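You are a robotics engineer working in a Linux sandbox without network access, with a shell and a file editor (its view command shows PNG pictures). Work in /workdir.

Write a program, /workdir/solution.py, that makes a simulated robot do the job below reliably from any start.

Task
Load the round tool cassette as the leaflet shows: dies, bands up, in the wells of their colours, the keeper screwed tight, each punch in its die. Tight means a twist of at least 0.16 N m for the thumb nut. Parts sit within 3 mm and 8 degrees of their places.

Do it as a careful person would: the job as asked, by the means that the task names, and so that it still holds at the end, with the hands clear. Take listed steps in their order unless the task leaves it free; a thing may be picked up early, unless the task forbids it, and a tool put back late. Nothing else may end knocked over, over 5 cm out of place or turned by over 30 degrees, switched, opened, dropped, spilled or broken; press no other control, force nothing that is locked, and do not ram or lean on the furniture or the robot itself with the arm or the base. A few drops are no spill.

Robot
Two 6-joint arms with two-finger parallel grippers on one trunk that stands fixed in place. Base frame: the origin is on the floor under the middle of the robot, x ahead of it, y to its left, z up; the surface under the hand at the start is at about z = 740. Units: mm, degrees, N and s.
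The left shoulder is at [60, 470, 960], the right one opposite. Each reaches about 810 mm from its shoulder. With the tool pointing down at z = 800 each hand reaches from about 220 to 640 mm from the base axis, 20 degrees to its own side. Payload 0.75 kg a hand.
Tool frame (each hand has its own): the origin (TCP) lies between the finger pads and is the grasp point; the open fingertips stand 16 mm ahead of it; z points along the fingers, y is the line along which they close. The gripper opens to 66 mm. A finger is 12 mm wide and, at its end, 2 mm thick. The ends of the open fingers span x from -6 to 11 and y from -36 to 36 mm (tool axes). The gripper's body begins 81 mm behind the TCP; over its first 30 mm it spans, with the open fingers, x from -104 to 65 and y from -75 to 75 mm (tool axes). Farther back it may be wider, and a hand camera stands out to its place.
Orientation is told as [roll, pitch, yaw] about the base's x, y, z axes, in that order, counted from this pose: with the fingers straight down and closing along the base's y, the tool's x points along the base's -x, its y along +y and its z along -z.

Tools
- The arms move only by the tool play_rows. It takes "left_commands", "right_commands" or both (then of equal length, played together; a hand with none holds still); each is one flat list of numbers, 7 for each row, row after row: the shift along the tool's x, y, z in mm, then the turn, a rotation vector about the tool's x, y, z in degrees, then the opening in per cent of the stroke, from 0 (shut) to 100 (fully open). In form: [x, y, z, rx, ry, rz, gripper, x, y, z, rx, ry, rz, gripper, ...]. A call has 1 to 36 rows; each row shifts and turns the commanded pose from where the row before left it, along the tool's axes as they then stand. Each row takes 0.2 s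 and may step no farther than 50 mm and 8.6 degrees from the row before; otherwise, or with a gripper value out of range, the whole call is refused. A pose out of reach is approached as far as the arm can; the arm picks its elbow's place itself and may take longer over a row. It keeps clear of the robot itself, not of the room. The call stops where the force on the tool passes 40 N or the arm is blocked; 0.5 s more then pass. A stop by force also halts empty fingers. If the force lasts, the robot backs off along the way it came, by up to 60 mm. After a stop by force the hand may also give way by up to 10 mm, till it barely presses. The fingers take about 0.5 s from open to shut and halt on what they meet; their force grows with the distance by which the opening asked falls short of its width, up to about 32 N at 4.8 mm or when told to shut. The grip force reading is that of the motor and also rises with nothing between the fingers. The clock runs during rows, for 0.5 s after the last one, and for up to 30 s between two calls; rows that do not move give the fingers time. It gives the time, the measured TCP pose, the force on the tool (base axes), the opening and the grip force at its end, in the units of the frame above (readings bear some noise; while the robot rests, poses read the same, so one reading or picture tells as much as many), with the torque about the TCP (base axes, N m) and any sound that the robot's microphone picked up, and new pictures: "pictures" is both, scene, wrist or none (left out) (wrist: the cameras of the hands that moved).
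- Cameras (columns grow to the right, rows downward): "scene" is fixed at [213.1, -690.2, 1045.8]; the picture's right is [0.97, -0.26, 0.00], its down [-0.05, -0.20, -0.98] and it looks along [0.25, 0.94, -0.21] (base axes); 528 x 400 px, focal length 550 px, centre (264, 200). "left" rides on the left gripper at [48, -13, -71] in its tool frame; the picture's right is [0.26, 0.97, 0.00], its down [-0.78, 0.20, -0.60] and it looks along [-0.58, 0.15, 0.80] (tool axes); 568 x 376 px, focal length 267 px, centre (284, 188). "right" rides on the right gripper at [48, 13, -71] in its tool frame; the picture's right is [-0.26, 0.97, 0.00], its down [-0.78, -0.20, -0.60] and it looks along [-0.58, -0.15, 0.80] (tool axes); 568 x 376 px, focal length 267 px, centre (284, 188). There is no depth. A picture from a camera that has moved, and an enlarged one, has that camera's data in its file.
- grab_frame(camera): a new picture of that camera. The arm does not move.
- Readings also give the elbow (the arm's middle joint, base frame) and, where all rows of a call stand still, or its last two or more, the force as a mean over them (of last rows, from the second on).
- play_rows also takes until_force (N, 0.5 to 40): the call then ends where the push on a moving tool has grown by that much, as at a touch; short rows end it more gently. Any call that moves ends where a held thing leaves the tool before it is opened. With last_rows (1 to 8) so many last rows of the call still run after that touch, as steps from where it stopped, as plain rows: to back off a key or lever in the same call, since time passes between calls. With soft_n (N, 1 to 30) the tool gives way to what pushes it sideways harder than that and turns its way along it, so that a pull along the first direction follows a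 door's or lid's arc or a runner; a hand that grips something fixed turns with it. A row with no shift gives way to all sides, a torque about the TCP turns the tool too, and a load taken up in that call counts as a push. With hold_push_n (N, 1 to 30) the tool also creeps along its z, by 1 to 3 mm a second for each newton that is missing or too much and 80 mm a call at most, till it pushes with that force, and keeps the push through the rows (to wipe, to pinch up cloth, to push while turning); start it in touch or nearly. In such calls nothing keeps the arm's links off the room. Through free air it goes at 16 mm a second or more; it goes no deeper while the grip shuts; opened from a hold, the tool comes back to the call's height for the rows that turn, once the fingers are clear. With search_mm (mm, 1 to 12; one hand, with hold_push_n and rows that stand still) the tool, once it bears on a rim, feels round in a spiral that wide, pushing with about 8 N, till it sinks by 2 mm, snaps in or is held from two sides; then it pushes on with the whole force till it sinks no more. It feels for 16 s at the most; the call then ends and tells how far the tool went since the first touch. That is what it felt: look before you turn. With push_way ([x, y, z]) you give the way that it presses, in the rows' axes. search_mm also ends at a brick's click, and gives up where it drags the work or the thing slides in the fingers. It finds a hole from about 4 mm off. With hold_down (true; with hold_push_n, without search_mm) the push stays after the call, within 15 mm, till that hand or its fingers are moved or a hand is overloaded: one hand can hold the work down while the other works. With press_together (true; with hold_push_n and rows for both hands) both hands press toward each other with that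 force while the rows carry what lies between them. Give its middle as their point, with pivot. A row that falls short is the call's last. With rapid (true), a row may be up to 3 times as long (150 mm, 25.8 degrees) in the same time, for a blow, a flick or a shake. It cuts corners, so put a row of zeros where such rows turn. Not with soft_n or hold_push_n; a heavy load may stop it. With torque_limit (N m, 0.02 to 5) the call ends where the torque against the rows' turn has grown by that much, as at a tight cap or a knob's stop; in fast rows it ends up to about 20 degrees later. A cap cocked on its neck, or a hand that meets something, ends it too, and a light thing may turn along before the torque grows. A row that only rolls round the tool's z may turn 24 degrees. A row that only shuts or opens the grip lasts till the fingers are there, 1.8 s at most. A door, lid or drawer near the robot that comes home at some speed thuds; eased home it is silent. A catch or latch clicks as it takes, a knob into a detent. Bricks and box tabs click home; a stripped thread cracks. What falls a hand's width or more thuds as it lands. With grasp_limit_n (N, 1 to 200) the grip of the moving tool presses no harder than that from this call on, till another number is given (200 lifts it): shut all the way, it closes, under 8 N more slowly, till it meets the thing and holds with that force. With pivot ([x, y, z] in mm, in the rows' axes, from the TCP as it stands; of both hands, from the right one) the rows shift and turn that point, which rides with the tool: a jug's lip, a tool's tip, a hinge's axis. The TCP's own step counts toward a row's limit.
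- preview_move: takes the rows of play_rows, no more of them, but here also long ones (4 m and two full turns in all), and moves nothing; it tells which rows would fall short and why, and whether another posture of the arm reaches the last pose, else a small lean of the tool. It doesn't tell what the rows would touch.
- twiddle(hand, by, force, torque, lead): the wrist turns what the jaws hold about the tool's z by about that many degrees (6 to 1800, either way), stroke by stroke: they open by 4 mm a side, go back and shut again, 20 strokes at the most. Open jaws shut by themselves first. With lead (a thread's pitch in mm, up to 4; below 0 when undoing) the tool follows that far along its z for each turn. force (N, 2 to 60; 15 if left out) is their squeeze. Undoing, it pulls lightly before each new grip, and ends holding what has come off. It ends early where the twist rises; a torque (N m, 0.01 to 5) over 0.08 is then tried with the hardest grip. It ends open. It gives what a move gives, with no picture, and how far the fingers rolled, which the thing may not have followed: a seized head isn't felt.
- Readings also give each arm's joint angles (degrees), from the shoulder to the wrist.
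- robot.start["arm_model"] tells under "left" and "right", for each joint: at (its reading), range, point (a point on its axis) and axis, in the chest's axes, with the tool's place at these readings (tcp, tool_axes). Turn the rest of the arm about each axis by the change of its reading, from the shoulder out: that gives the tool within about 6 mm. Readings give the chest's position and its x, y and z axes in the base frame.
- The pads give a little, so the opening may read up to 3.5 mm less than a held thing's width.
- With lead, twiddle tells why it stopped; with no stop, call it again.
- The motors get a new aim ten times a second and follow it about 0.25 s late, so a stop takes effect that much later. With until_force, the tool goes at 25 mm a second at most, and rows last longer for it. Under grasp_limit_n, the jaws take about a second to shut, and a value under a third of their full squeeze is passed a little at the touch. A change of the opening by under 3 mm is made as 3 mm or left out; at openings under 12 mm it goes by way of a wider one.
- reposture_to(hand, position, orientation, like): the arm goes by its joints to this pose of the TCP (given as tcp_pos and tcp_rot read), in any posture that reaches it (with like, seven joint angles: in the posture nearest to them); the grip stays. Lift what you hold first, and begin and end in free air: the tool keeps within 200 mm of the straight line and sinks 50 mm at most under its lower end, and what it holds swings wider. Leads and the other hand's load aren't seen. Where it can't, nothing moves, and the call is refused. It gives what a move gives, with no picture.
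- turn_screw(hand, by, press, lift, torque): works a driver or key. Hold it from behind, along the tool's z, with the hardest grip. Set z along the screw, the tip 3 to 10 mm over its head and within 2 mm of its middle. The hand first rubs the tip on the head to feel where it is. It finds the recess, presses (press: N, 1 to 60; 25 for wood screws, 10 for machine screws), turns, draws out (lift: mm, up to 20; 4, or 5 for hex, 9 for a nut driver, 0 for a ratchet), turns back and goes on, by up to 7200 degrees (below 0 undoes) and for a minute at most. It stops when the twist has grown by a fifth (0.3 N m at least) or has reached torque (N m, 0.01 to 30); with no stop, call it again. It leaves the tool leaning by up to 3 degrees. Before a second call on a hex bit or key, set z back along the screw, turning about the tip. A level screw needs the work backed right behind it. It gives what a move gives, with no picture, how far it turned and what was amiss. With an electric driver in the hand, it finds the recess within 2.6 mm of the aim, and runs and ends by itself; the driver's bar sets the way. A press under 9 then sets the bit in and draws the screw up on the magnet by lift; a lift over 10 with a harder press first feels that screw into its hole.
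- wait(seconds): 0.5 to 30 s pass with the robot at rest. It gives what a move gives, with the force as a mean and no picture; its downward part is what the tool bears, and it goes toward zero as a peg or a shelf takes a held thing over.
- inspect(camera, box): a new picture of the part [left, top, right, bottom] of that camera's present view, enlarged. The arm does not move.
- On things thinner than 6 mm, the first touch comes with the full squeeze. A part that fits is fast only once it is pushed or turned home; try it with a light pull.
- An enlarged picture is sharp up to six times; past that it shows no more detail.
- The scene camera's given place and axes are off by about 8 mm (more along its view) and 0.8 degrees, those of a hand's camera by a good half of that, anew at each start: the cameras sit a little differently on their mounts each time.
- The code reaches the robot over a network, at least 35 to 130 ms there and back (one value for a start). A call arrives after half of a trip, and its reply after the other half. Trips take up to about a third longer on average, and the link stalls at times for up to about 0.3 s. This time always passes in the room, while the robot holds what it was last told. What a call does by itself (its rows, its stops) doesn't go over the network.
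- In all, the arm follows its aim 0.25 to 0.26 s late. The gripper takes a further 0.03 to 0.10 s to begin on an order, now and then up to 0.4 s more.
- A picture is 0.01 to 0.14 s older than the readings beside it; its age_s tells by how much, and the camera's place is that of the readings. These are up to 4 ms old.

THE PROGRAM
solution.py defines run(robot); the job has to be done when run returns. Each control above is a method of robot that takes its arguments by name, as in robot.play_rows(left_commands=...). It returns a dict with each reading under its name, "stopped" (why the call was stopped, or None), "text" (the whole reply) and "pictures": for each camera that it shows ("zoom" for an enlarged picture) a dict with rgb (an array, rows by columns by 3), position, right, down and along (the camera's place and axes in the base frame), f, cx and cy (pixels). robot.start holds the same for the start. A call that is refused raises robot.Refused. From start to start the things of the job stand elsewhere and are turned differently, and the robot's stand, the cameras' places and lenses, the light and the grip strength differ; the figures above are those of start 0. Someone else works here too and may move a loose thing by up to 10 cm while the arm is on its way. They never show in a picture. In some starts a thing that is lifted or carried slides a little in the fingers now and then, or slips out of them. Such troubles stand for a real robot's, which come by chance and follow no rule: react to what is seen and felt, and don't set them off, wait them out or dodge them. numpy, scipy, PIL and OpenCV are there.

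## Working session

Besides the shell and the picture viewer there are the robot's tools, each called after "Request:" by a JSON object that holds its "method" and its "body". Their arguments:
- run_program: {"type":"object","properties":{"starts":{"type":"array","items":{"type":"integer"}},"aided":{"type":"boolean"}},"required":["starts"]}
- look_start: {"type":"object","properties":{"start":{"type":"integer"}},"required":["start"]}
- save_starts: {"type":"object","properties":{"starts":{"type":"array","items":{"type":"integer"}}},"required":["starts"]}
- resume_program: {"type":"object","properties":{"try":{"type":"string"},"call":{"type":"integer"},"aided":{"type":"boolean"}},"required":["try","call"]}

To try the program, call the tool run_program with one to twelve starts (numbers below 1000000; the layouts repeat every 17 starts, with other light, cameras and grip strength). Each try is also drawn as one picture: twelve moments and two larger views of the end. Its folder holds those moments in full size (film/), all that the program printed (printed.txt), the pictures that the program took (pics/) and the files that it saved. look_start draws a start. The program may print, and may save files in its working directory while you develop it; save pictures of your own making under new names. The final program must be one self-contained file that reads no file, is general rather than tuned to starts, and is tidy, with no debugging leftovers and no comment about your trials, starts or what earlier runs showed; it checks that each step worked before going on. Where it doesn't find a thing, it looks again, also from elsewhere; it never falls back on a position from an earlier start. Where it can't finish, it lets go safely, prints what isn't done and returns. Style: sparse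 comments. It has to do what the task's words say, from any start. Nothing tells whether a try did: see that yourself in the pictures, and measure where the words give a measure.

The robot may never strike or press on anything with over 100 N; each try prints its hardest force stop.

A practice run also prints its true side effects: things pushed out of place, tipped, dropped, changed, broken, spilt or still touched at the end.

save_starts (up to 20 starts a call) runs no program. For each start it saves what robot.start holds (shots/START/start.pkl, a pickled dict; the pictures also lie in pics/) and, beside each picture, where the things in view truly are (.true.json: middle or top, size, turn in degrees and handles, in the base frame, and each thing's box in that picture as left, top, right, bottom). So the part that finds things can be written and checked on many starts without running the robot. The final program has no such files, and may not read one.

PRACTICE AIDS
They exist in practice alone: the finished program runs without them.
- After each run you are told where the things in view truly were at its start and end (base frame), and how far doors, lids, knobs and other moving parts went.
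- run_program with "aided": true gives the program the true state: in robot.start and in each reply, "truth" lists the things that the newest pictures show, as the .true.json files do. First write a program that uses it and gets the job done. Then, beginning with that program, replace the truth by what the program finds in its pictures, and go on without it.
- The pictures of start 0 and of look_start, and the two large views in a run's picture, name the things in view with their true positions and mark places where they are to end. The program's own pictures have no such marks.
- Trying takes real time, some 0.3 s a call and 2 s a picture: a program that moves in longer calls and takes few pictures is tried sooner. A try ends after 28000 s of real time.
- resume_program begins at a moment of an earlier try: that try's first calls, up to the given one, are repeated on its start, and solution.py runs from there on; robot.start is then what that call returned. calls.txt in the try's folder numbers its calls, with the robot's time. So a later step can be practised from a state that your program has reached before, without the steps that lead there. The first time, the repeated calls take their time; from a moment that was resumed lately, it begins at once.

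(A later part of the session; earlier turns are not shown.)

```bash
cd /workdir && cp solution.py tmp/final_058.py && rm -rf tmp/src_058 && cp -r src tmp/src_058 && python3 -m pyflakes solution.py 2>&1 | head; sed -n 1,420p solution.py
```

```text
python3.13: No module named pyflakes
"""Loads the round tool cassette: dies, keeper, thumb nut, punches."""
import itertools
import math

import cv2
import numpy as np
from scipy.spatial import ConvexHull
from scipy.spatial.transform import Rotation

EX, EY, EZ = np.eye(3)
DOWN = np.diag([-1.0, 1.0, -1.0])


# ---------------------------------------------------------------- geometry

def unit(v):
    v = np.asarray(v, float)
    return v / np.maximum(np.linalg.norm(v, axis=-1, keepdims=True), 1e-12)


def norm(v):
    return float(np.linalg.norm(v))


def rot(v):
    return cv2.Rodrigues(np.radians(np.asarray(v, float)))[0]


def rotvec(R):
    return Rotation.from_matrix(R).as_rotvec(degrees=True)


def heading(deg):
    return np.array([math.cos(math.radians(deg)), math.sin(math.radians(deg)), 0.0])


def bearing(v):
    return math.degrees(math.atan2(v[1], v[0]))


def wrap(deg, period=360.0):
    return (deg + period / 2) % period - period / 2


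def swing(a, b):
    """The least rotation that turns direction a into b."""
    c = np.cross(a, b)
    return rot(unit(c) * math.degrees(math.atan2(norm(c), np.dot(a, b))))


def pose(R=None, p=(0, 0, 0)):
    T = np.eye(4)
    if R is not None:
        T[:3, :3] = R
    T[:3, 3] = p
    return T


def inv(T):
    return pose(T[:3, :3].T, -T[:3, :3].T @ T[:3, 3])


def apply(T, X):
    return np.asarray(X, float) @ T[:3, :3].T + T[:3, 3]


def twist(v):
    return pose(rot(v[3:]), v[:3])


def untwist(T):
    return np.r_[T[:3, 3], rotvec(T[:3, :3])]


def shifted(T, d):
    T = np.array(T)
    T[..., :3, 3] += d
    return T


def blend(A, B, s):
    turn = rot(s * rotvec(B[:3, :3] @ A[:3, :3].T))
    return pose(turn @ A[:3, :3], A[:3, 3] + s * (B[:3, 3] - A[:3, 3]))


def hand_axes(yaw, lean):
    """Fingers down, leaning by `lean` so that they point along `yaw`."""
    return rot(EZ * yaw) @ rot(-EY * lean) @ DOWN


# ---------------------------------------------------------------- the arms

def turns(axis, deg):
    """Rotations about the y (1) or z (2) axis, for an array of angles."""
    a = np.radians(deg)
    R = np.zeros(np.shape(a) + (3, 3))
    i, j = (axis + 1) % 3, (axis + 2) % 3
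    R[..., axis, axis] = 1
    R[..., i, i] = R[..., j, j] = np.cos(a)
    R[..., j, i], R[..., i, j] = np.sin(a), -np.sin(a)
    return R


class Chain:
    """Waist, shoulder, elbow, forearm roll, wrist pitch and wrist roll of one arm."""

    def __init__(self, model, chest):
        point, tcp = apply(chest, model['point']), apply(chest, model['tcp'])
        self.shoulder, upper = point[1], point[3] - point[1]
        self.upper, self.fore, self.hand = norm(upper), norm(point[5] - point[3]), norm(tcp - point[5])
        bend = math.degrees(math.acos(upper[2] / self.upper)) - model['at'][1]
        limits = np.delete(model['range'], 2, axis=0) + np.array([0, bend, -bend, 0, 0, 0])[:, None]
        self.low = np.maximum(limits[:, 0] + 6, [-110, -60, 20, -100, 15, -180])
        self.high = np.minimum(limits[:, 1] - [6, 2, 6, 6, 6, 6], [110, 90, 140, 100, 120, 180])

    def forward(self, q):
        q = np.moveaxis(np.asarray(q, float), -1, 0)
        waist = turns(2, q[0])
        fore = waist @ turns(1, q[1] + q[2])
        T = np.zeros(q.shape[1:] + (4, 4))
        T[..., :3, :3] = fore @ turns(2, q[3]) @ turns(1, q[4]) @ turns(2, q[5])
        T[..., :3, 3] = (self.shoulder + self.upper * (waist @ turns(1, q[1]))[..., 2]
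                         + self.fore * fore[..., 2] + self.hand * T[..., :3, 2])
        T[..., 3, 3] = 1
        return T

    def inverse(self, T):
        """Joint angles; a pose out of reach gives a straight elbow."""
        w = np.moveaxis(T[..., :3, 3] - self.hand * T[..., :3, 2] - self.shoulder, -1, 0)
        cos = ((w ** 2).sum(0) - self.upper ** 2 - self.fore ** 2) / (2 * self.upper * self.fore)
        elbow = np.arccos(np.clip(cos, -1, 1))
        shoulder = np.arctan2(np.hypot(w[0], w[1]), w[2]) - np.arctan2(
            self.fore * np.sin(elbow), self.upper + self.fore * np.cos(elbow))
        waist = np.arctan2(w[1], w[0])
        fore = turns(2, np.degrees(waist)) @ turns(1, np.degrees(shoulder + elbow))
        M = np.swapaxes(fore, -1, -2) @ T[..., :3, :3]
        return np.degrees(np.stack([waist, shoulder, elbow, np.arctan2(M[..., 1, 2], M[..., 0, 2]),
                                    np.arccos(np.clip(M[..., 2, 2], -1, 1)),
                                    np.arctan2(M[..., 2, 1], -M[..., 2, 0])], -1))

    def room(self, q):
        """Degrees left to the nearest joint limit."""
        return np.minimum(q - self.low, self.high - q).min(-1)

    def jacobian(self, q, point=(0, 0, 0)):
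        T = self.forward(q + np.vstack([np.zeros(6), 0.01 * np.eye(6)]))
        p = T[:, :3, :3] @ np.asarray(point, float) + T[:, :3, 3]
        return np.c_[p[1:] - p[0], rotvec(T[1:, :3, :3] @ T[0, :3, :3].T)].T / 0.01


class Belief:
    """One Kalman filter for the errors of both arms and the places of the parts."""

    def __init__(self):
        self.x, self.P, self.slots = np.zeros(0), np.zeros((0, 0)), {}

    def reset(self, name, value, sigma):
        if name not in self.slots:
            self.slots[name] = np.arange(len(value)) + len(self.x)
            self.x, self.P = np.pad(self.x, (0, len(value))), np.pad(self.P, (0, len(value)))
        i = self.slots[name]
        self.x[i], self.P[i], self.P[:, i] = value, 0, 0
        self.loosen(name, sigma)

    def loosen(self, name, sigma):
        i = self.slots[name]
        self.P[i, i] += np.square(sigma)

    def __getitem__(self, name):
        return self.x[self.slots[name]]

    def linearise(self, names, model, x):
        """The pose that `model` predicts from the state x, and its slopes as twists."""
        split = lambda y: [y[self.slots[name]] for name in names]
        T, J = model(*split(x)), np.zeros((6, len(x)))
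        for i in np.concatenate([self.slots[name] for name in names]):
            y = x.copy()
            y[i] += 0.01
            J[:, i] = untwist(inv(T) @ model(*split(y))) / 0.01
        return T, J

    def predict(self, names, model):
        T, J = self.linearise(names, model, self.x)
        return T, J @ self.P @ J.T

    def update(self, names, model, seen, noise):
        x = self.x
        for _ in range(3):
            T, J = self.linearise(names, model, x)
            gain = self.P @ J.T @ np.linalg.inv(J @ self.P @ J.T + noise)
            x = self.x + gain @ (J @ (x - self.x) - untwist(inv(seen) @ T))
        self.x, self.P = x, self.P - gain @ J @ self.P
        self.P = (self.P + self.P.T) / 2


def between(A, B):
    """Poses from A (left out) to B, no farther apart than a row may step."""
    step = untwist(inv(A) @ B)
    n = math.ceil(max(norm(step[:3]) / 49.5, norm(step[3:]) / 8.5, 1e-6))
    return [blend(A, B, (i + 1) / n) for i in range(n)]


class Blocked(Exception):
    """A step could not be done as planned."""


class Arm:
    """Moves one hand to true poses, making up for the joints' offsets, friction and sag."""

    STROKE = 66.0
    FRICTION = np.array([0.14, 1.1, 0.38, 0.15, 0.2, 0.12])
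    # a light push down is made by the shoulder alone, as the wrist would carry the hand aside
    BEARING = np.array([0, 0.5, 0, 0, 0, 0])
    # joint offsets, camera mount, shift of the whole arm, bending of the joints under their load
    ERRORS = np.r_[[2, 1.5, 1.5, 3, 3, 3], [4, 4, 6, 0.4, 0.4, 0.5], [2, 2, 4], [0, 0.04, 0.06, 0.1, 0.1, 0]]

    def __init__(self, robot, side, belief):
        self.robot, self.side, self.belief = robot, side, belief
        self.sign = 1 if side == 'left' else -1
        start = robot.start
        self.chain = Chain(start['arm_model'][side], pose(np.array(start['chest axes']).T, start['chest position']))
        belief.reset(side, 0 * self.ERRORS, self.ERRORS)
        self.note(start)
        camera = View(start['pictures'][side]).T
        self.mount = pose(self.read[:3, :3].T @ camera[:3, :3], (48.0, -12.6 * self.sign, -71.1))
        self.shift_sums = np.c_[np.diag([0.02, 0.02, 0.02, 0.08, 0.08, 0.08]), np.zeros(6)]
        self.gains = white_balance(View(start['pictures'][side]))
        self.opening, self.load, self.grasp, self.span = self.STROKE, None, None, 0.0
        self.play = np.c_[np.zeros(6), self.FRICTION]
        self.play_cov = np.array([np.diag([0.0, (0.03 + 0.12 * f) ** 2]) for f in self.FRICTION])
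        self.lose_aim()

    def note(self, reply):
        get = lambda name: reply[self.side + '_' + name]
        self.read = pose(Rotation.from_euler('xyz', get('tcp_rot'), degrees=True).as_matrix() @ DOWN, get('tcp_pos'))
        self.q, self.gap, self.reply = self.chain.inverse(self.read), get('finger_gap'), reply

    def lose_aim(self):
        """After the robot has steered by itself, the commanded pose is only known roughly."""
        self.aim = self.read.copy()
        self.play[:, 0] = 0
        self.play_cov[:, 0, 0] = 1.0
        self.play_cov[:, 0, 1] = self.play_cov[:, 1, 0] = 0

    def offsets(self, q, errors):
        lever = (self.chain.forward(q + 0.01 * np.eye(6))[:, 2, 3] - self.chain.forward(q)[2, 3]) / 0.01
        return errors[:6] + errors[15:] * lever

    def tool(self, q=None, errors=None):
        q = self.q if q is None else q
        errors = self.belief[self.side] if errors is None else errors
        return shifted(self.chain.forward(q + self.offsets(q, errors)), errors[12:15])

    def eye(self, errors=None):
        errors = self.belief[self.side] if errors is None else errors
        return self.mount @ twist(errors[6:12])

    def joints(self, T):
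        """The readings at which the tool truly stands at T (one pose or many)."""
        errors = self.belief[self.side]
        T = np.array(T)
        T[..., :3, 3] -= errors[12:15]
        q = self.chain.inverse(T)
        return q - (self.offsets(q - errors[:6], errors) if q.ndim == 1 else errors[:6])

    def reaches(self, T):
        q = self.joints(T)
        return (self.chain.room(q) >= 0) & (q[..., 2] + self.belief[self.side][2] > 12)

    def send(self, aims, **options):
        for first in range(0, len(aims), 36):
            rows = []
            for T in aims[first:first + 36]:
                rows += [*untwist(inv(self.aim) @ T), 100 * self.opening / self.STROKE]
                self.aim = T
            self.note(self.robot.play_rows(**{self.side + '_commands': [float(v) for v in rows]}, **options))
            if self.reply['stopped'] or 'out of reach' in self.reply['text']:
                self.lose_aim()
                raise Blocked(f"{self.side} hand: {self.reply['stopped'] or 'out of reach'}")

    def follow(self, path, rest=1, learn=True, **options):
        """Play a path of joint readings, each joint's command leading it by its friction."""
        start, lead = self.q, self.chain.inverse(self.aim) - self.q
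        aims, way, mark = [self.aim], np.zeros(6), start
        for q in path:
            moving = np.abs(q - mark) > 0.04
            way, mark = np.where(moving, np.sign(q - mark), way), np.where(moving, q, mark)
            lead = np.where(way != 0, self.play[:, 0] + way * self.play[:, 1], lead)
            aims += between(aims[-1], self.chain.forward(q + lead))
        self.send(aims[1:] + aims[-1:] * rest, **options)
        travel = np.abs(self.q - start)
        self.belief.loosen(self.side, np.r_[0.004 * np.sqrt(travel + travel[:3].sum()), np.zeros(15)])
        self.play_cov[:, 0, 0] += 0.03 ** 2 + (0.008 * norm(travel[:5]) + 0.002 * travel[5]) ** 2
        for j in np.flatnonzero(way) if learn else ():
            if travel[j] > 0.08 or way[j] * (path[-1][j] - self.q[j]) > 0.06:
                h, P = np.array([1.0, way[j]]), self.play_cov[j]
                gain = P @ h / (h @ P @ h + 0.08 ** 2)
                self.play[j] += gain * np.clip(path[-1][j] + lead[j] - self.q[j] - h @ self.play[j], -3, 3)
                P -= np.outer(gain, h @ P)
        self.play[:, 1] = np.clip(self.play[:, 1], 0.5 * self.FRICTION, 2 * self.FRICTION)

    def straight(self, start, goal, step=25.0):
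        """A path along a straight line that slows down towards its end."""
        d = untwist(inv(start) @ goal)
        n = math.ceil(1.5 * max(norm(d[:3]) / step, norm(d[3:]) / 7, 0.1))
        return [self.joints(blend(start, goal, math.sin(math.pi / 2 * (k + 1) / n))) for k in range(n)]

    def sweep(self, corners):
        """A path through these joint readings that starts and ends gently."""
        fine = np.vstack([np.linspace(a, b, 20, endpoint=False) for a, b in zip(corners, corners[1:])] + [corners[-1]])
        T = self.chain.forward(fine)
        shift = np.linalg.norm(np.diff(T[:, :3, 3], axis=0), axis=1)
        turn = np.linalg.norm(rotvec(T[1:, :3, :3] @ np.swapaxes(T[:-1, :3, :3], 1, 2)), axis=1)
        rows = np.r_[0, np.cumsum(np.maximum(np.maximum(shift / 40, turn / 7.8), 1e-6))]
        speed = np.r_[0.4, np.ones(max(math.ceil(rows[-1] - 1.2), 0)), 0.6, 0.2]
        at = np.cumsum(speed) / speed.sum() * rows[-1]
        return list(np.array([np.interp(at, rows, joint) for joint in fine.T]).T)

    def line(self, goal, step=25.0, **options):
        self.follow(self.straight(self.tool(), goal, step), **options)

    def corner(self, first, goal, step=25.0):
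        self.follow(self.straight(self.tool(), first, step) + self.straight(first, goal))

    def settle(self, goal, point, within, tries=5):
        """Nudge the joints till `point` of the tool stands over its place; its height matters little."""
        weight = np.array([3, 3, 0.4, 1.5, 1.5, 1.0])
        for left in range(tries, -1, -1):
            now = self.tool()
            miss = np.r_[apply(goal, point) - apply(now, point), rotvec(goal[:3, :3] @ now[:3, :3].T)]
            if not left or (norm(miss[:2]) < within and abs(miss[2]) < 2.5 and norm(miss[3:]) < 1.2):
                return norm(miss[:2])
            A = np.vstack([weight[:, None] * self.chain.jacobian(self.q, point), np.diag([1, 4, 2, 1, 1, 1])])
            self.follow([self.q + np.linalg.lstsq(A, np.r_[weight * miss, np.zeros(6)], rcond=None)[0]])

    def press(self, goal):
        """Come down to the goal and bear on lightly."""
        path = self.straight(self.tool(), goal, 4.5)
        self.follow(path + [path[-1] + self.BEARING], rest=2, learn=False)

    def relax(self):
        """Stop pressing on whatever the hand touches, but do not turn the wrist back."""
        q = np.r_[(self.q + self.play[:, 0])[:5], self.chain.inverse(self.aim)[5]]
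        self.send(between(self.aim, self.chain.forward(q)))

    def roll(self, to, step=23.9, **options):
        """Turn the wrist alone. False if the torque stopped it."""
        by = to - self.chain.inverse(self.aim)[5]
        n = math.ceil(abs(by) / step + 1e-6)
        try:
            self.send([self.aim @ pose(rot(EZ * by * min(k, n) / n)) for k in range(1, n + 2)], **options)
        except Blocked:
            if 'torque' not in (self.reply['stopped'] or ''):
                raise
        return not self.reply['stopped']

    def twist(self):
        """The torque against the wrist's roll, the joint's own friction included."""
        return -np.dot(self.reply[self.side + '_torque'], self.read[:3, 2])

    def fingers(self, opening, **options):
        self.opening = min(opening, self.STROKE)
        self.send([self.aim] * 2, **options)

    def look(self, at=None, radius=0.0):
        """A picture from the hand; with `at`, an enlarged one of that ball."""
        if at is None:
            picture = self.robot.grab_frame(camera=self.side)['pictures'][self.side]
        else:
            wide = View(self.robot.start['pictures'][self.side])
            wide.T = self.tool() @ self.eye()
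            ring = at + radius * np.array([wide.T[:3, :2] @ heading(a)[:2] for a in range(0, 360, 45)])
            uv = wide.project(ring)
            low, high = np.clip(uv.min(0), 0, wide.size - 40), np.clip(uv.max(0), 40, wide.size)
            box = [float(v) for v in (*low, *np.maximum(high, low + 20))]
            picture = self.robot.inspect(camera=self.side, box=box)['pictures']['zoom']
        return self.own(View(picture, self.gains))

    def reading_at(self, camera):
        """The tool's reading that goes with a camera's given pose. The two differ by one shift that is fixed
        in the hand and one that is fixed in the room; both are fitted to all pictures so far."""
        T, ways = camera @ inv(self.mount), np.c_[self.read[:3, :3], np.eye(3)]
        self.shift_sums += ways.T @ np.c_[ways, (self.read - T)[:3, 3]]
        return shifted(T, ways @ np.linalg.solve(self.shift_sums[:, :6], self.shift_sums[:, 6]))

    def own(self, view):
        """Give a picture from this hand its true camera pose."""
        if view.arm is None:
            view.arm, self.q = self, self.chain.inverse(self.reading_at(view.T))
        view.T = self.tool() @ self.eye()
        return view


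# ---------------------------------------------------------------- pictures

TINTS = {'red': (1.0, -0.7, -0.3), 'yellow': (0.5, 0.5, -1.0), 'blue': (-0.8, -0.2, 1.0),
         'brass': (1.0, 0.0, -1.0), 'dark': (-0.33, -0.33, -0.33)}
MARGIN = 150


def has_colour(rgb, colour):
    r, g, b = np.moveaxis(rgb, -1, 0)
    warm = np.minimum(np.minimum(r, 1.7 * g), 3.2 * g - 0.6 * r)
    a, c, least = {'red': (r, g, 0.22), 'yellow': (np.minimum(r, 1.15 * g), b, 0.3), 'blue': (b, r, 0.2),
                   'brass': (warm, b, 0.18), 'wood': (warm, b, 0.1)}[colour]
    return (a - c) / (np.abs(a) + c + 25) > least


class View:
    """A picture, with `T`, the best guess of where its camera stood."""

    def __init__(self, picture, gains=(1, 1, 1)):
        self.rgb = np.asarray(picture['rgb'], np.float32) * np.float32(gains)
        self.f, self.c = picture['f'], np.array([picture['cx'], picture['cy']])
        axes = np.array([picture['right'], picture['down'], picture['along']], float).T
        self.T = pose(Rotation.from_matrix(axes).as_matrix(), picture['position'])
        self.size = np.array(self.rgb.shape[1::-1])
        self.smooth = cv2.GaussianBlur(self.rgb, (0, 0), 0.8)
        self.arm, self.blockers, self.maps = None, [], {}
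```

Request:
{"method": "run_program", "body": {"starts": [2012,2013,2014,2015,2016,2017,2018,2019,2020,2021,2022,2023]}}

```text
start 2012: the program ran to its end; ended at 477 s after 319 calls; force stops 0; side effects: none; picture: runs/058_start2012/film.png
truly, at the start (base frame, mm): cassette base middle [475.0, 77.0, 769.0], turned -89.0 degrees; red upsetting die middle [576.0, 152.0, 753.0], turned -85.0 degrees; red upsetting punch middle [553.0, 214.0, 771.0], turned -132.0 degrees; yellow hexagon die middle [293.0, 303.0, 753.0], turned -5.0 degrees; yellow hexagon punch middle [405.0, 181.0, 771.0], turned -20.0 degrees; blue piercing die middle [576.0, 73.0, 753.0], turned -169.0 degrees; blue piercing punch middle [446.0, -205.0, 771.0], turned 115.0 degrees; keeper disc middle [405.0, -76.0, 748.0], turned -89.0 degrees; thumb nut middle [320.0, 15.0, 748.0], turned 143.0 degrees; carbide segment middle [395.0, -337.0, 754.0], turned 110.0 degrees; punch stand middle [560.0, -85.0, 752.0], turned -90.0 degrees; carbide segment middle [460.0, -337.0, 754.0], turned -110.0 degrees
truly, at the end (base frame, mm): cassette base middle [467.0, 85.0, 769.0], turned -101.0 degrees; red upsetting die middle [499.0, 79.0, 759.0], turned -70.0 degrees; red upsetting punch middle [499.0, 79.0, 787.0], turned -121.0 degrees; yellow hexagon die middle [456.0, 117.0, 759.0], turned -11.0 degrees; yellow hexagon punch middle [456.0, 117.0, 787.0], turned -11.0 degrees; blue piercing die middle [445.0, 61.0, 759.0], turned -137.0 degrees; blue piercing punch middle [445.0, 61.0, 787.0], turned 177.0 degrees; keeper disc middle [467.0, 85.0, 780.0], turned -101.0 degrees; thumb nut middle [467.0, 85.0, 797.0], turned 156.0 degrees; carbide segment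 middle [395.0, -395.0, 754.0], turned -10.0 degrees; carbide segment middle [395.0, -337.0, 754.0], turned 110.0 degrees; carbide segment middle [460.0, -395.0, 754.0], turned 10.0 degrees; flanged casing middle [465.0, -520.0, 757.0], turned -90.0 degrees; carbide segment middle [460.0, -337.0, 754.0], turned -110.0 degrees; carbide segment middle [525.0, -395.0, 754.0], turned 175.0 degrees; carbide segment middle [525.0, -337.0, 754.0], turned 40.0 degrees
The wrist reads a twist of 0.32 N m at the nut.
The cassette is loaded.

start 2013: the program ran to its end; ended at 445 s after 291 calls; force stops 0; side effects: none; picture: runs/058_start2013/film.png
truly, at the start (base frame, mm): cassette base middle [378.0, 126.0, 769.0], turned -100.0 degrees; red upsetting die middle [318.0, 356.0, 753.0], turned -41.0 degrees; red upsetting punch middle [530.0, 166.0, 771.0], turned 178.0 degrees; yellow hexagon die middle [396.0, 297.0, 753.0], turned -2.0 degrees; yellow hexagon punch middle [531.0, 113.0, 771.0], turned -125.0 degrees; blue piercing die middle [503.0, 328.0, 753.0], turned -164.0 degrees; blue piercing punch middle [257.0, -130.0, 771.0], turned -76.0 degrees; keeper disc middle [392.0, -38.0, 748.0], turned -1.0 degrees; thumb nut middle [286.0, -7.0, 748.0], turned -115.0 degrees; punch stand middle [510.0, -35.0, 752.0], turned -90.0 degrees; carbide segment middle [345.0, -287.0, 754.0], turned 110.0 degrees; carbide segment middle [410.0, -287.0, 754.0], turned -110.0 degrees; carbide segment middle [475.0, -287.0, 754.0], turned 40.0 degrees; carbide segment middle [345.0, -345.0, 754.0], turned -10.0 degrees; carbide segment middle [410.0, -345.0, 754.0], turned 10.0 degrees; carbide segment middle [475.0, -345.0, 754.0], turned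 175.0 degrees
truly, at the end (base frame, mm): cassette base middle [374.0, 129.0, 769.0], turned -103.0 degrees; red upsetting die middle [406.0, 121.0, 759.0], turned -53.0 degrees; red upsetting punch middle [406.0, 121.0, 787.0], turned -167.0 degrees; yellow hexagon die middle [365.0, 160.0, 759.0], turned -13.0 degrees; yellow hexagon punch middle [365.0, 160.0, 787.0], turned -133.0 degrees; blue piercing die middle [352.0, 105.0, 759.0], turned 141.0 degrees; blue piercing punch middle [352.0, 105.0, 787.0], turned -152.0 degrees; keeper disc middle [374.0, 128.0, 780.0], turned 17.0 degrees; thumb nut middle [374.0, 129.0, 797.0], turned -109.0 degrees; carbide segment middle [345.0, -345.0, 754.0], turned -10.0 degrees; flanged casing middle [415.0, -470.0, 757.0], turned -90.0 degrees; carbide segment middle [410.0, -345.0, 754.0], turned 10.0 degrees; carbide segment middle [345.0, -287.0, 754.0], turned 110.0 degrees; carbide segment middle [410.0, -287.0, 754.0], turned -110.0 degrees; carbide segment middle [475.0, -345.0, 754.0], turned 175.0 degrees; clamp ring middle [415.0, -595.0, 748.0], turned -70.0 degrees
The wrist reads a twist of 0.31 N m at the nut.
The cassette is loaded.

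start 2014: the program ran to its end; ended at 522 s after 320 calls; force stops 0; side effects: none; picture: runs/058_start2014/film.png
truly, at the start (base frame, mm): cassette base middle [383.0, 29.0, 769.0], turned 94.0 degrees; red upsetting die middle [511.0, 175.0, 753.0], turned -127.0 degrees; red upsetting punch middle [423.0, 154.0, 771.0], turned 45.0 degrees; yellow hexagon die middle [519.0, 271.0, 753.0], turned 125.0 degrees; yellow hexagon punch middle [587.0, -174.0, 771.0], turned -79.0 degrees; blue piercing die middle [349.0, 282.0, 753.0], turned 101.0 degrees; blue piercing punch middle [595.0, -216.0, 771.0], turned -73.0 degrees; keeper disc middle [353.0, -140.0, 748.0], turned -177.0 degrees; thumb nut middle [257.0, -57.0, 748.0], turned -54.0 degrees; punch stand middle [510.0, -85.0, 752.0], turned -90.0 degrees; carbide segment middle [410.0, -337.0, 754.0], turned -110.0 degrees; carbide segment middle [345.0, -337.0, 754.0], turned 110.0 degrees; carbide segment middle [475.0, -337.0, 754.0], turned 40.0 degrees; carbide segment middle [410.0, -395.0, 754.0], turned 10.0 degrees; carbide segment middle [345.0, -395.0, 754.0], turned -10.0 degrees; carbide segment middle [475.0, -395.0, 754.0], turned 175.0 degrees
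truly, at the end (base frame, mm): cassette base middle [383.0, 30.0, 769.0], turned 93.0 degrees; red upsetting die middle [350.0, 28.0, 759.0], turned -85.0 degrees; red upsetting punch middle [350.0, 28.0, 787.0], turned 52.0 degrees; yellow hexagon die middle [401.0, 2.0, 759.0], turned 123.0 degrees; yellow hexagon punch middle [402.0, 2.0, 787.0], turned -57.0 degrees; blue piercing die middle [398.0, 60.0, 759.0], turned 45.0 degrees; blue piercing punch middle [398.0, 60.0, 787.0], turned -66.0 degrees; keeper disc middle [383.0, 30.0, 780.0], turned -147.0 degrees; thumb nut middle [383.0, 30.0, 797.0], turned -107.0 degrees; carbide segment middle [345.0, -395.0, 754.0], turned -10.0 degrees; carbide segment middle [345.0, -337.0, 754.0], turned 110.0 degrees; carbide segment middle [410.0, -395.0, 754.0], turned 10.0 degrees; flanged casing middle [415.0, -520.0, 757.0], turned -90.0 degrees; carbide segment middle [410.0, -337.0, 754.0], turned -110.0 degrees; carbide segment middle [475.0, -395.0, 754.0], turned 175.0 degrees; carbide segment middle [475.0, -337.0, 754.0], turned 40.0 degrees
The wrist reads a twist of 0.31 N m at the nut.
The cassette is loaded.

start 2015: the program ran to its end; ended at 514 s after 325 calls; force stops 0; side effects: none; picture: runs/058_start2015/film.png
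truly, at the start (base frame, mm): cassette base middle [350.0, -37.0, 769.0], turned 36.0 degrees; red upsetting die middle [511.0, 141.0, 753.0], turned 86.0 degrees; red upsetting punch middle [572.0, -12.0, 771.0], turned -166.0 degrees; yellow hexagon die middle [576.0, 137.0, 753.0], turned 60.0 degrees; yellow hexagon punch middle [450.0, 149.0, 771.0], turned 113.0 degrees; blue piercing die middle [516.0, 10.0, 753.0], turned 107.0 degrees; blue piercing punch middle [459.0, 47.0, 771.0], turned 166.0 degrees; keeper disc middle [311.0, -214.0, 748.0], turned -103.0 degrees; thumb nut middle [511.0, -345.0, 748.0], turned 149.0 degrees; punch stand middle [510.0, -185.0, 752.0], turned -90.0 degrees; carbide segment middle [345.0, -437.0, 754.0], turned 110.0 degrees; carbide segment middle [410.0, -437.0, 754.0], turned -110.0 degrees; carbide segment middle [475.0, -437.0, 754.0], turned 40.0 degrees
truly, at the end (base frame, mm): cassette base middle [349.0, -39.0, 769.0], turned 34.0 degrees; red upsetting die middle [330.0, -11.0, 759.0], turned 71.0 degrees; red upsetting punch middle [330.0, -11.0, 787.0], turned -88.0 degrees; yellow hexagon die middle [334.0, -69.0, 759.0], turned 4.0 degrees; yellow hexagon punch middle [334.0, -69.0, 787.0], turned 63.0 degrees; blue piercing die middle [382.0, -37.0, 759.0], turned 139.0 degrees; blue piercing punch middle [382.0, -37.0, 787.0], turned 175.0 degrees; keeper disc middle [349.0, -39.0, 780.0], turned -87.0 degrees; thumb nut middle [349.0, -39.0, 797.0], turned 141.0 degrees; carbide segment middle [345.0, -437.0, 754.0], turned 110.0 degrees; carbide segment middle [345.0, -495.0, 754.0], turned -10.0 degrees; carbide segment middle [410.0, -437.0, 754.0], turned -110.0 degrees; carbide segment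 middle [410.0, -495.0, 754.0], turned 10.0 degrees; carbide segment middle [475.0, -437.0, 754.0], turned 40.0 degrees; carbide segment middle [475.0, -495.0, 754.0], turned 175.0 degrees; flanged casing middle [415.0, -620.0, 757.0], turned -90.0 degrees
The wrist reads a twist of 0.32 N m at the nut.
The cassette is loaded.

start 2016: the program ran to its end; ended at 601 s after 389 calls; force stops 0; side effects: none; picture: runs/058_start2016/film.png
truly, at the start (base frame, mm): cassette base middle [349.0, 143.0, 769.0], turned -10.0 degrees; red upsetting die middle [416.0, 282.0, 753.0], turned -108.0 degrees; red upsetting punch middle [583.0, 161.0, 771.0], turned 6.0 degrees; yellow hexagon die middle [499.0, 262.0, 753.0], turned 17.0 degrees; yellow hexagon punch middle [646.0, 128.0, 771.0], turned 156.0 degrees; blue piercing die middle [520.0, 109.0, 753.0], turned 134.0 degrees; blue piercing punch middle [455.0, 63.0, 771.0], turned 49.0 degrees; keeper disc middle [349.0, -121.0, 748.0], turned 104.0 degrees; thumb nut middle [456.0, -18.0, 748.0], turned -76.0 degrees; carbide segment middle [395.0, -287.0, 754.0], turned 110.0 degrees; punch stand middle [560.0, -35.0, 752.0], turned -90.0 degrees; carbide segment middle [460.0, -287.0, 754.0], turned -110.0 degrees
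truly, at the end (base frame, mm): cassette base middle [345.0, 147.0, 769.0], turned -12.0 degrees; red upsetting die middle [352.0, 179.0, 759.0], turned -159.0 degrees; red upsetting punch middle [352.0, 179.0, 787.0], turned -15.0 degrees; yellow hexagon die middle [313.0, 137.0, 759.0], turned 77.0 degrees; yellow hexagon punch middle [313.0, 137.0, 787.0], turned 18.0 degrees; blue piercing die middle [369.0, 124.0, 759.0], turned 138.0 degrees; blue piercing punch middle [369.0, 124.0, 787.0], turned 51.0 degrees; keeper disc middle [345.0, 147.0, 780.0], turned 107.0 degrees; thumb nut middle [345.0, 147.0, 797.0], turned -56.0 degrees; carbide segment middle [395.0, -345.0, 754.0], turned -10.0 degrees; carbide segment middle [395.0, -287.0, 754.0], turned 110.0 degrees; flanged casing middle [465.0, -470.0, 757.0], turned -90.0 degrees; carbide segment middle [460.0, -345.0, 754.0], turned 10.0 degrees; carbide segment middle [460.0, -287.0, 754.0], turned -110.0 degrees; clamp ring middle [465.0, -595.0, 748.0], turned -70.0 degrees; carbide segment middle [525.0, -345.0, 754.0], turned 175.0 degrees
The wrist reads a twist of 0.27 N m at the nut.
The cassette is loaded.

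start 2017: the program ran to its end; ended at 595 s after 380 calls; force stops 0; side effects: none; picture: runs/058_start2017/film.png
truly, at the start (base frame, mm): cassette base middle [443.0, 100.0, 769.0], turned -175.0 degrees; red upsetting die middle [436.0, 248.0, 753.0], turned -88.0 degrees; red upsetting punch middle [495.0, -57.0, 771.0], turned -49.0 degrees; yellow hexagon die middle [329.0, 236.0, 753.0], turned -61.0 degrees; yellow hexagon punch middle [627.0, -57.0, 771.0], turned -33.0 degrees; blue piercing die middle [509.0, 260.0, 753.0], turned 14.0 degrees; blue piercing punch middle [290.0, 40.0, 771.0], turned -135.0 degrees; keeper disc middle [590.0, 94.0, 748.0], turned -97.0 degrees; thumb nut middle [420.0, -26.0, 748.0], turned -10.0 degrees; punch stand middle [560.0, -85.0, 752.0], turned -90.0 degrees; carbide segment middle [395.0, -337.0, 754.0], turned 110.0 degrees; carbide segment middle [460.0, -337.0, 754.0], turned -110.0 degrees; carbide segment middle [395.0, -395.0, 754.0], turned -10.0 degrees; carbide segment middle [525.0, -337.0, 754.0], turned 40.0 degrees; carbide segment middle [460.0, -395.0, 754.0], turned 10.0 degrees; carbide segment middle [525.0, -395.0, 754.0], turned 175.0 degrees
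truly, at the end (base frame, mm): cassette base middle [443.0, 100.0, 769.0], turned -176.0 degrees; red upsetting die middle [446.0, 67.0, 759.0], turned -112.0 degrees; red upsetting punch middle [446.0, 67.0, 787.0], turned -43.0 degrees; yellow hexagon die middle [471.0, 118.0, 759.0], turned -26.0 degrees; yellow hexagon punch middle [471.0, 118.0, 787.0], turned 34.0 degrees; blue piercing die middle [414.0, 115.0, 759.0], turned 102.0 degrees; blue piercing punch middle [414.0, 114.0, 787.0], turned -114.0 degrees; keeper disc middle [443.0, 100.0, 780.0], turned -56.0 degrees; thumb nut middle [443.0, 100.0, 797.0], turned -58.0 degrees; carbide segment middle [395.0, -395.0, 754.0], turned -10.0 degrees; carbide segment middle [395.0, -337.0, 754.0], turned 110.0 degrees; carbide segment middle [460.0, -395.0, 754.0], turned 10.0 degrees; flanged casing middle [465.0, -520.0, 757.0], turned -90.0 degrees; carbide segment middle [460.0, -337.0, 754.0], turned -110.0 degrees; carbide segment middle [525.0, -395.0, 754.0], turned 175.0 degrees; carbide segment middle [525.0, -337.0, 754.0], turned 40.0 degrees
left hand: stopped in row 4 (left hand): the held thing left the tool; the commanded pose is now the measured one
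left hand: stopped in row 9 (left hand): the held thing left the tool; the commanded pose is now the measured one
The wrist reads a twist of 0.33 N m at the nut.
The cassette is loaded.

start 2018: the program ran to its end; ended at 591 s after 398 calls; force stops 0; side effects: none; picture: runs/058_start2018/film.png
truly, at the start (base frame, mm): cassette base middle [521.0, 158.0, 769.0], turned -175.0 degrees; red upsetting die middle [481.0, 354.0, 753.0], turned 165.0 degrees; red upsetting punch middle [315.0, 85.0, 771.0], turned -38.0 degrees; yellow hexagon die middle [389.0, 182.0, 753.0], turned 53.0 degrees; yellow hexagon punch middle [428.0, -5.0, 771.0], turned 31.0 degrees; blue piercing die middle [279.0, 146.0, 753.0], turned -46.0 degrees; blue piercing punch middle [573.0, -96.0, 771.0], turned 89.0 degrees; keeper disc middle [306.0, -117.0, 748.0], turned 124.0 degrees; thumb nut middle [375.0, 78.0, 748.0], turned 36.0 degrees; punch stand middle [510.0, -35.0, 752.0], turned -90.0 degrees; carbide segment middle [345.0, -287.0, 754.0], turned 110.0 degrees; carbide segment middle [410.0, -287.0, 754.0], turned -110.0 degrees; carbide segment middle [345.0, -345.0, 754.0], turned -10.0 degrees; leaflet middle [760.0, 143.0, 873.0], turned -92.0 degrees; carbide segment middle [475.0, -287.0, 754.0], turned 40.0 degrees; carbide segment middle [410.0, -345.0, 754.0], turned 10.0 degrees
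truly, at the end (base frame, mm): cassette base middle [519.0, 158.0, 769.0], turned -177.0 degrees; red upsetting die middle [522.0, 125.0, 759.0], turned 119.0 degrees; red upsetting punch middle [522.0, 125.0, 787.0], turned -44.0 degrees; yellow hexagon die middle [547.0, 176.0, 759.0], turned -26.0 degrees; yellow hexagon punch middle [548.0, 176.0, 787.0], turned 94.0 degrees; blue piercing die middle [490.0, 173.0, 759.0], turned -34.0 degrees; blue piercing punch middle [490.0, 173.0, 787.0], turned 131.0 degrees; keeper disc middle [520.0, 158.0, 780.0], turned -177.0 degrees; thumb nut middle [519.0, 158.0, 797.0], turned 38.0 degrees; carbide segment middle [345.0, -345.0, 754.0], turned -10.0 degrees; flanged casing middle [415.0, -470.0, 757.0], turned -90.0 degrees; carbide segment middle [410.0, -345.0, 754.0], turned 10.0 degrees; carbide segment middle [345.0, -287.0, 754.0], turned 110.0 degrees; carbide segment middle [410.0, -287.0, 754.0], turned -110.0 degrees; clamp ring middle [415.0, -595.0, 748.0], turned -70.0 degrees; carbide segment middle [475.0, -345.0, 754.0], turned 175.0 degrees
left hand: stopped in row 5 (left hand): the held thing left the tool; the commanded pose is now the measured one
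left hand: stopped in row 5 (left hand): the held thing left the tool; the commanded pose is now the measured one
left hand: stopped in row 5 (left hand): the held thing left the tool; the commanded pose is now the measured one
The wrist reads a twist of 0.33 N m at the nut.
The cassette is loaded.

start 2019: the program ran to its end; ended at 654 s after 400 calls; force stops 0; side effects: none; picture: runs/058_start2019/film.png
truly, at the start (base frame, mm): cassette base middle [555.0, 68.0, 769.0], turned 110.0 degrees; red upsetting die middle [406.0, 63.0, 753.0], turned -155.0 degrees; red upsetting punch middle [565.0, -253.0, 771.0], turned -66.0 degrees; yellow hexagon die middle [290.0, 74.0, 753.0], turned 132.0 degrees; yellow hexagon punch middle [367.0, -102.0, 771.0], turned -19.0 degrees; blue piercing die middle [350.0, 300.0, 753.0], turned -161.0 degrees; blue piercing punch middle [498.0, -173.0, 771.0], turned -111.0 degrees; keeper disc middle [366.0, -192.0, 748.0], turned -173.0 degrees; thumb nut middle [372.0, 202.0, 748.0], turned 122.0 degrees; carbide segment middle [395.0, -387.0, 754.0], turned 110.0 degrees; carbide segment middle [460.0, -387.0, 754.0], turned -110.0 degrees; carbide segment middle [525.0, -387.0, 754.0], turned 40.0 degrees; carbide segment middle [395.0, -445.0, 754.0], turned -10.0 degrees; carbide segment middle [460.0, -445.0, 754.0], turned 10.0 degrees; punch stand middle [560.0, -135.0, 752.0], turned -90.0 degrees; flanged casing middle [465.0, -570.0, 757.0], turned -90.0 degrees
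truly, at the end (base frame, mm): cassette base middle [537.0, 82.0, 769.0], turned 103.0 degrees; red upsetting die middle [505.0, 75.0, 759.0], turned -137.0 degrees; red upsetting punch middle [505.0, 75.0, 787.0], turned -73.0 degrees; yellow hexagon die middle [559.0, 58.0, 759.0], turned -107.0 degrees; yellow hexagon punch middle [559.0, 58.0, 787.0], turned 13.0 degrees; blue piercing die middle [546.0, 114.0, 759.0], turned 90.0 degrees; blue piercing punch middle [546.0, 114.0, 787.0], turned -78.0 degrees; keeper disc middle [537.0, 82.0, 780.0], turned -137.0 degrees; thumb nut middle [537.0, 82.0, 797.0], turned 162.0 degrees; carbide segment middle [395.0, -445.0, 754.0], turned -10.0 degrees; carbide segment middle [395.0, -387.0, 754.0], turned 110.0 degrees; carbide segment middle [460.0, -445.0, 754.0], turned 10.0 degrees; carbide segment middle [460.0, -387.0, 754.0], turned -110.0 degrees; flanged casing middle [465.0, -570.0, 757.0], turned -90.0 degrees; carbide segment middle [525.0, -387.0, 754.0], turned 40.0 degrees
The wrist reads a twist of 0.31 N m at the nut.
The cassette is loaded.

start 2020: the program ran to its end; ended at 919 s after 562 calls; force stops 0; side effects: none; picture: runs/058_start2020/film.png
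truly, at the start (base frame, mm): cassette base middle [430.0, 64.0, 769.0], turned 97.0 degrees; red upsetting die middle [303.0, 124.0, 753.0], turned 157.0 degrees; red upsetting punch middle [552.0, 54.0, 771.0], turned 16.0 degrees; yellow hexagon die middle [549.0, 212.0, 753.0], turned 72.0 degrees; yellow hexagon punch middle [583.0, -121.0, 771.0], turned -61.0 degrees; blue piercing die middle [606.0, 46.0, 753.0], turned -172.0 degrees; blue piercing punch middle [457.0, -135.0, 749.0], turned -117.0 degrees; keeper disc middle [344.0, -105.0, 748.0], turned -121.0 degrees; thumb nut middle [454.0, -249.0, 748.0], turned 77.0 degrees; punch stand middle [515.0, -129.0, 752.0], turned -96.0 degrees; carbide segment middle [345.0, -387.0, 754.0], turned 110.0 degrees; carbide segment middle [410.0, -387.0, 754.0], turned -110.0 degrees; carbide segment middle [475.0, -387.0, 754.0], turned 40.0 degrees; carbide segment middle [345.0, -445.0, 754.0], turned -10.0 degrees; carbide segment middle [410.0, -445.0, 754.0], turned 10.0 degrees; carbide segment middle [475.0, -445.0, 754.0], turned 175.0 degrees
truly, at the end (base frame, mm): cassette base middle [421.0, 71.0, 769.0], turned 91.0 degrees; red upsetting die middle [388.0, 71.0, 759.0], turned -165.0 degrees; red upsetting punch middle [389.0, 71.0, 787.0], turned -79.0 degrees; yellow hexagon die middle [438.0, 42.0, 759.0], turned 60.0 degrees; yellow hexagon punch middle [438.0, 42.0, 787.0], turned -62.0 degrees; blue piercing die middle [438.0, 99.0, 759.0], turned 76.0 degrees; blue piercing punch middle [438.0, 99.0, 787.0], turned 123.0 degrees; keeper disc middle [422.0, 71.0, 780.0], turned -150.0 degrees; thumb nut middle [421.0, 71.0, 797.0], turned 82.0 degrees; carbide segment middle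 [345.0, -445.0, 754.0], turned -10.0 degrees; carbide segment middle [345.0, -387.0, 754.0], turned 110.0 degrees; carbide segment middle [410.0, -445.0, 754.0], turned 10.0 degrees; carbide segment middle [410.0, -387.0, 754.0], turned -110.0 degrees; flanged casing middle [415.0, -570.0, 757.0], turned -90.0 degrees; carbide segment middle [475.0, -445.0, 754.0], turned 175.0 degrees; carbide segment middle [475.0, -387.0, 754.0], turned 40.0 degrees
the nut is not where it was
The wrist reads a twist of 0.32 N m at the nut.
the red punch is not where it was
left hand: stopped in row 4 (left hand): the held thing left the tool; the commanded pose is now the measured one
the red punch is not where it was
the red punch is not seen where it was left
left hand: stopped in row 5 (left hand): the held thing left the tool; the commanded pose is now the measured one
The cassette is loaded.

start 2021: the program ran to its end; ended at 632 s after 410 calls; force stops 0; side effects: none; picture: runs/058_start2021/film.png
truly, at the start (base frame, mm): cassette base middle [370.0, 24.0, 769.0], turned 180.0 degrees; red upsetting die middle [290.0, 220.0, 753.0], turned -17.0 degrees; red upsetting punch middle [580.0, -121.0, 771.0], turned 52.0 degrees; yellow hexagon die middle [516.0, 46.0, 753.0], turned -30.0 degrees; yellow hexagon punch middle [525.0, -16.0, 771.0], turned 1.0 degrees; blue piercing die middle [516.0, 284.0, 753.0], turned -103.0 degrees; blue piercing punch middle [344.0, -99.0, 771.0], turned 70.0 degrees; keeper disc middle [383.0, -251.0, 748.0], turned 128.0 degrees; thumb nut middle [577.0, -178.0, 748.0], turned -46.0 degrees; punch stand middle [510.0, -135.0, 752.0], turned -90.0 degrees; carbide segment middle [345.0, -387.0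, 754.0], turned 110.0 degrees; carbide segment middle [410.0, -387.0, 754.0], turned -110.0 degrees; carbide segment middle [475.0, -387.0, 754.0], turned 40.0 degrees; carbide segment middle [345.0, -445.0, 754.0], turned -10.0 degrees; carbide segment middle [410.0, -445.0, 754.0], turned 10.0 degrees; carbide segment middle [475.0, -445.0, 754.0], turned 175.0 degrees
truly, at the end (base frame, mm): cassette base middle [365.0, 13.0, 769.0], turned 176.0 degrees; red upsetting die middle [363.0, -20.0, 759.0], turned -41.0 degrees; red upsetting punch middle [363.0, -20.0, 787.0], turned 65.0 degrees; yellow hexagon die middle [395.0, 27.0, 759.0], turned -94.0 degrees; yellow hexagon punch middle [395.0, 27.0, 787.0], turned 26.0 degrees; blue piercing die middle [338.0, 32.0, 759.0], turned -110.0 degrees; blue piercing punch middle [338.0, 32.0, 787.0], turned 137.0 degrees; keeper disc middle [365.0, 13.0, 780.0], turned 174.0 degrees; thumb nut middle [365.0, 13.0, 797.0], turned -153.0 degrees; carbide segment middle [345.0, -445.0, 754.0], turned -10.0 degrees; carbide segment middle [345.0, -387.0, 754.0], turned 110.0 degrees; carbide segment middle [410.0, -445.0, 754.0], turned 10.0 degrees; carbide segment middle [410.0, -387.0, 754.0], turned -110.0 degrees; flanged casing middle [415.0, -570.0, 757.0], turned -90.0 degrees; carbide segment middle [475.0, -445.0, 754.0], turned 175.0 degrees; carbide segment middle [475.0, -387.0, 754.0], turned 40.0 degrees
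the red die is not where it was
left hand: stopped in row 5 (left hand): the held thing left the tool; the commanded pose is now the measured one
The wrist reads a twist of 0.33 N m at the nut.
The cassette is loaded.

start 2022: the program ran to its end; ended at 554 s after 370 calls; force stops 0; side effects: none; picture: runs/058_start2022/film.png
truly, at the start (base frame, mm): cassette base middle [361.0, 120.0, 769.0], turned 127.0 degrees; red upsetting die middle [512.0, 88.0, 753.0], turned -78.0 degrees; red upsetting punch middle [378.0, -91.0, 771.0], turned -14.0 degrees; yellow hexagon die middle [301.0, 263.0, 753.0], turned -73.0 degrees; yellow hexagon punch middle [527.0, -226.0, 771.0], turned -14.0 degrees; blue piercing die middle [486.0, 280.0, 753.0], turned 0.0 degrees; blue piercing punch middle [618.0, -88.0, 771.0], turned 4.0 degrees; keeper disc middle [615.0, 64.0, 748.0], turned 80.0 degrees; thumb nut middle [408.0, -1.0, 748.0], turned 136.0 degrees; carbide segment middle [395.0, -337.0, 754.0], turned 110.0 degrees; carbide segment middle [460.0, -337.0, 754.0], turned -110.0 degrees; punch stand middle [560.0, -85.0, 752.0], turned -90.0 degrees; carbide segment middle [395.0, -395.0, 754.0], turned -10.0 degrees; carbide segment middle [525.0, -337.0, 754.0], turned 40.0 degrees; carbide segment middle [525.0, -395.0, 754.0], turned 175.0 degrees
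truly, at the end (base frame, mm): cassette base middle [361.0, 121.0, 769.0], turned 125.0 degrees; red upsetting die middle [334.0, 102.0, 759.0], turned -22.0 degrees; red upsetting punch middle [334.0, 102.0, 787.0], turned -26.0 degrees; yellow hexagon die middle [391.0, 107.0, 759.0], turned -85.0 degrees; yellow hexagon punch middle [392.0, 107.0, 787.0], turned 35.0 degrees; blue piercing die middle [357.0, 154.0, 759.0], turned -18.0 degrees; blue piercing punch middle [358.0, 154.0, 787.0], turned 33.0 degrees; keeper disc middle [361.0, 121.0, 780.0], turned 126.0 degrees; thumb nut middle [361.0, 121.0, 797.0], turned 143.0 degrees; carbide segment middle [395.0, -395.0, 754.0], turned -10.0 degrees; carbide segment middle [460.0, -395.0, 754.0], turned 10.0 degrees; flanged casing middle [465.0, -520.0, 757.0], turned -90.0 degrees; carbide segment middle [460.0, -337.0, 754.0], turned -110.0 degrees; carbide segment middle [525.0, -395.0, 754.0], turned 175.0 degrees; carbide segment middle [525.0, -337.0, 754.0], turned 40.0 degrees; clamp ring middle [465.0, -645.0, 748.0], turned -70.0 degrees
The wrist reads a twist of 0.34 N m at the nut.
The cassette is loaded.

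start 2023: the program ran to its end; ended at 493 s after 320 calls; force stops 0; side effects: none; picture: runs/058_start2023/film.png
truly, at the start (base frame, mm): cassette base middle [383.0, 162.0, 769.0], turned -79.0 degrees; red upsetting die middle [601.0, 350.0, 753.0], turned -82.0 degrees; red upsetting punch middle [398.0, 34.0, 771.0], turned -154.0 degrees; yellow hexagon die middle [434.0, 295.0, 753.0], turned 125.0 degrees; yellow hexagon punch middle [566.0, 153.0, 771.0], turned -117.0 degrees; blue piercing die middle [502.0, 150.0, 753.0], turned -172.0 degrees; blue piercing punch middle [492.0, -163.0, 771.0], turned 17.0 degrees; keeper disc middle [351.0, -77.0, 748.0], turned -176.0 degrees; thumb nut middle [580.0, -153.0, 748.0], turned 156.0 degrees; carbide segment middle [345.0, -287.0, 754.0], turned 110.0 degrees; carbide segment middle [410.0, -287.0, 754.0], turned -110.0 degrees; carbide segment middle [345.0, -345.0, 754.0], turned -10.0 degrees; punch stand middle [510.0, -35.0, 752.0], turned -90.0 degrees; carbide segment middle [475.0, -287.0, 754.0], turned 40.0 degrees; carbide segment middle [410.0, -345.0, 754.0], turned 10.0 degrees; carbide segment middle [475.0, -345.0, 754.0], turned 175.0 degrees
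truly, at the end (base frame, mm): cassette base middle [381.0, 164.0, 769.0], turned -80.0 degrees; red upsetting die middle [414.0, 169.0, 759.0], turned -80.0 degrees; red upsetting punch middle [414.0, 169.0, 787.0], turned -129.0 degrees; yellow hexagon die middle [360.0, 189.0, 759.0], turned 131.0 degrees; yellow hexagon punch middle [360.0, 189.0, 787.0], turned -109.0 degrees; blue piercing die middle [370.0, 133.0, 759.0], turned 138.0 degrees; blue piercing punch middle [370.0, 134.0, 787.0], turned 73.0 degrees; keeper disc middle [381.0, 164.0, 780.0], turned 159.0 degrees; thumb nut middle [381.0, 164.0, 797.0], turned 4.0 degrees; carbide segment middle [345.0, -345.0, 754.0], turned -10.0 degrees; flanged casing middle [415.0, -470.0, 757.0], turned -90.0 degrees; carbide segment middle [345.0, -287.0, 754.0], turned 110.0 degrees; carbide segment middle [410.0, -345.0, 754.0], turned 10.0 degrees; carbide segment middle [410.0, -287.0, 754.0], turned -110.0 degrees; clamp ring middle [415.0, -595.0, 748.0], turned -70.0 degrees; carbide segment middle [475.0, -345.0, 754.0], turned 175.0 degrees
the red die is not where it was
The wrist reads a twist of 0.35 N m at the nut.
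The cassette is loaded.
```

```bash
cd /workdir && cmp solution.py tmp/final_058.py && echo same && ls runs/058_start2020 runs/058_start2020/film && cat runs/058_start2020/printed.txt
```

```text
same
runs/058_start2020:
calls.txt
film
film.png
pics
printed.txt
solution.py

runs/058_start2020/film:
00_0s.png
01_38s.png
02_75s.png
03_109s.png
04_161s.png
05_229s.png
06_288s.png
07_397s.png
08_557s.png
09_689s.png
10_808s.png
11_919s.png
the nut is not where it was
The wrist reads a twist of 0.32 N m at the nut.
the red punch is not where it was
left hand: stopped in row 4 (left hand): the held thing left the tool; the commanded pose is now the measured one
the red punch is not where it was
the red punch is not seen where it was left
left hand: stopped in row 5 (left hand): the held thing left the tool; the commanded pose is now the measured one
The cassette is loaded.
```

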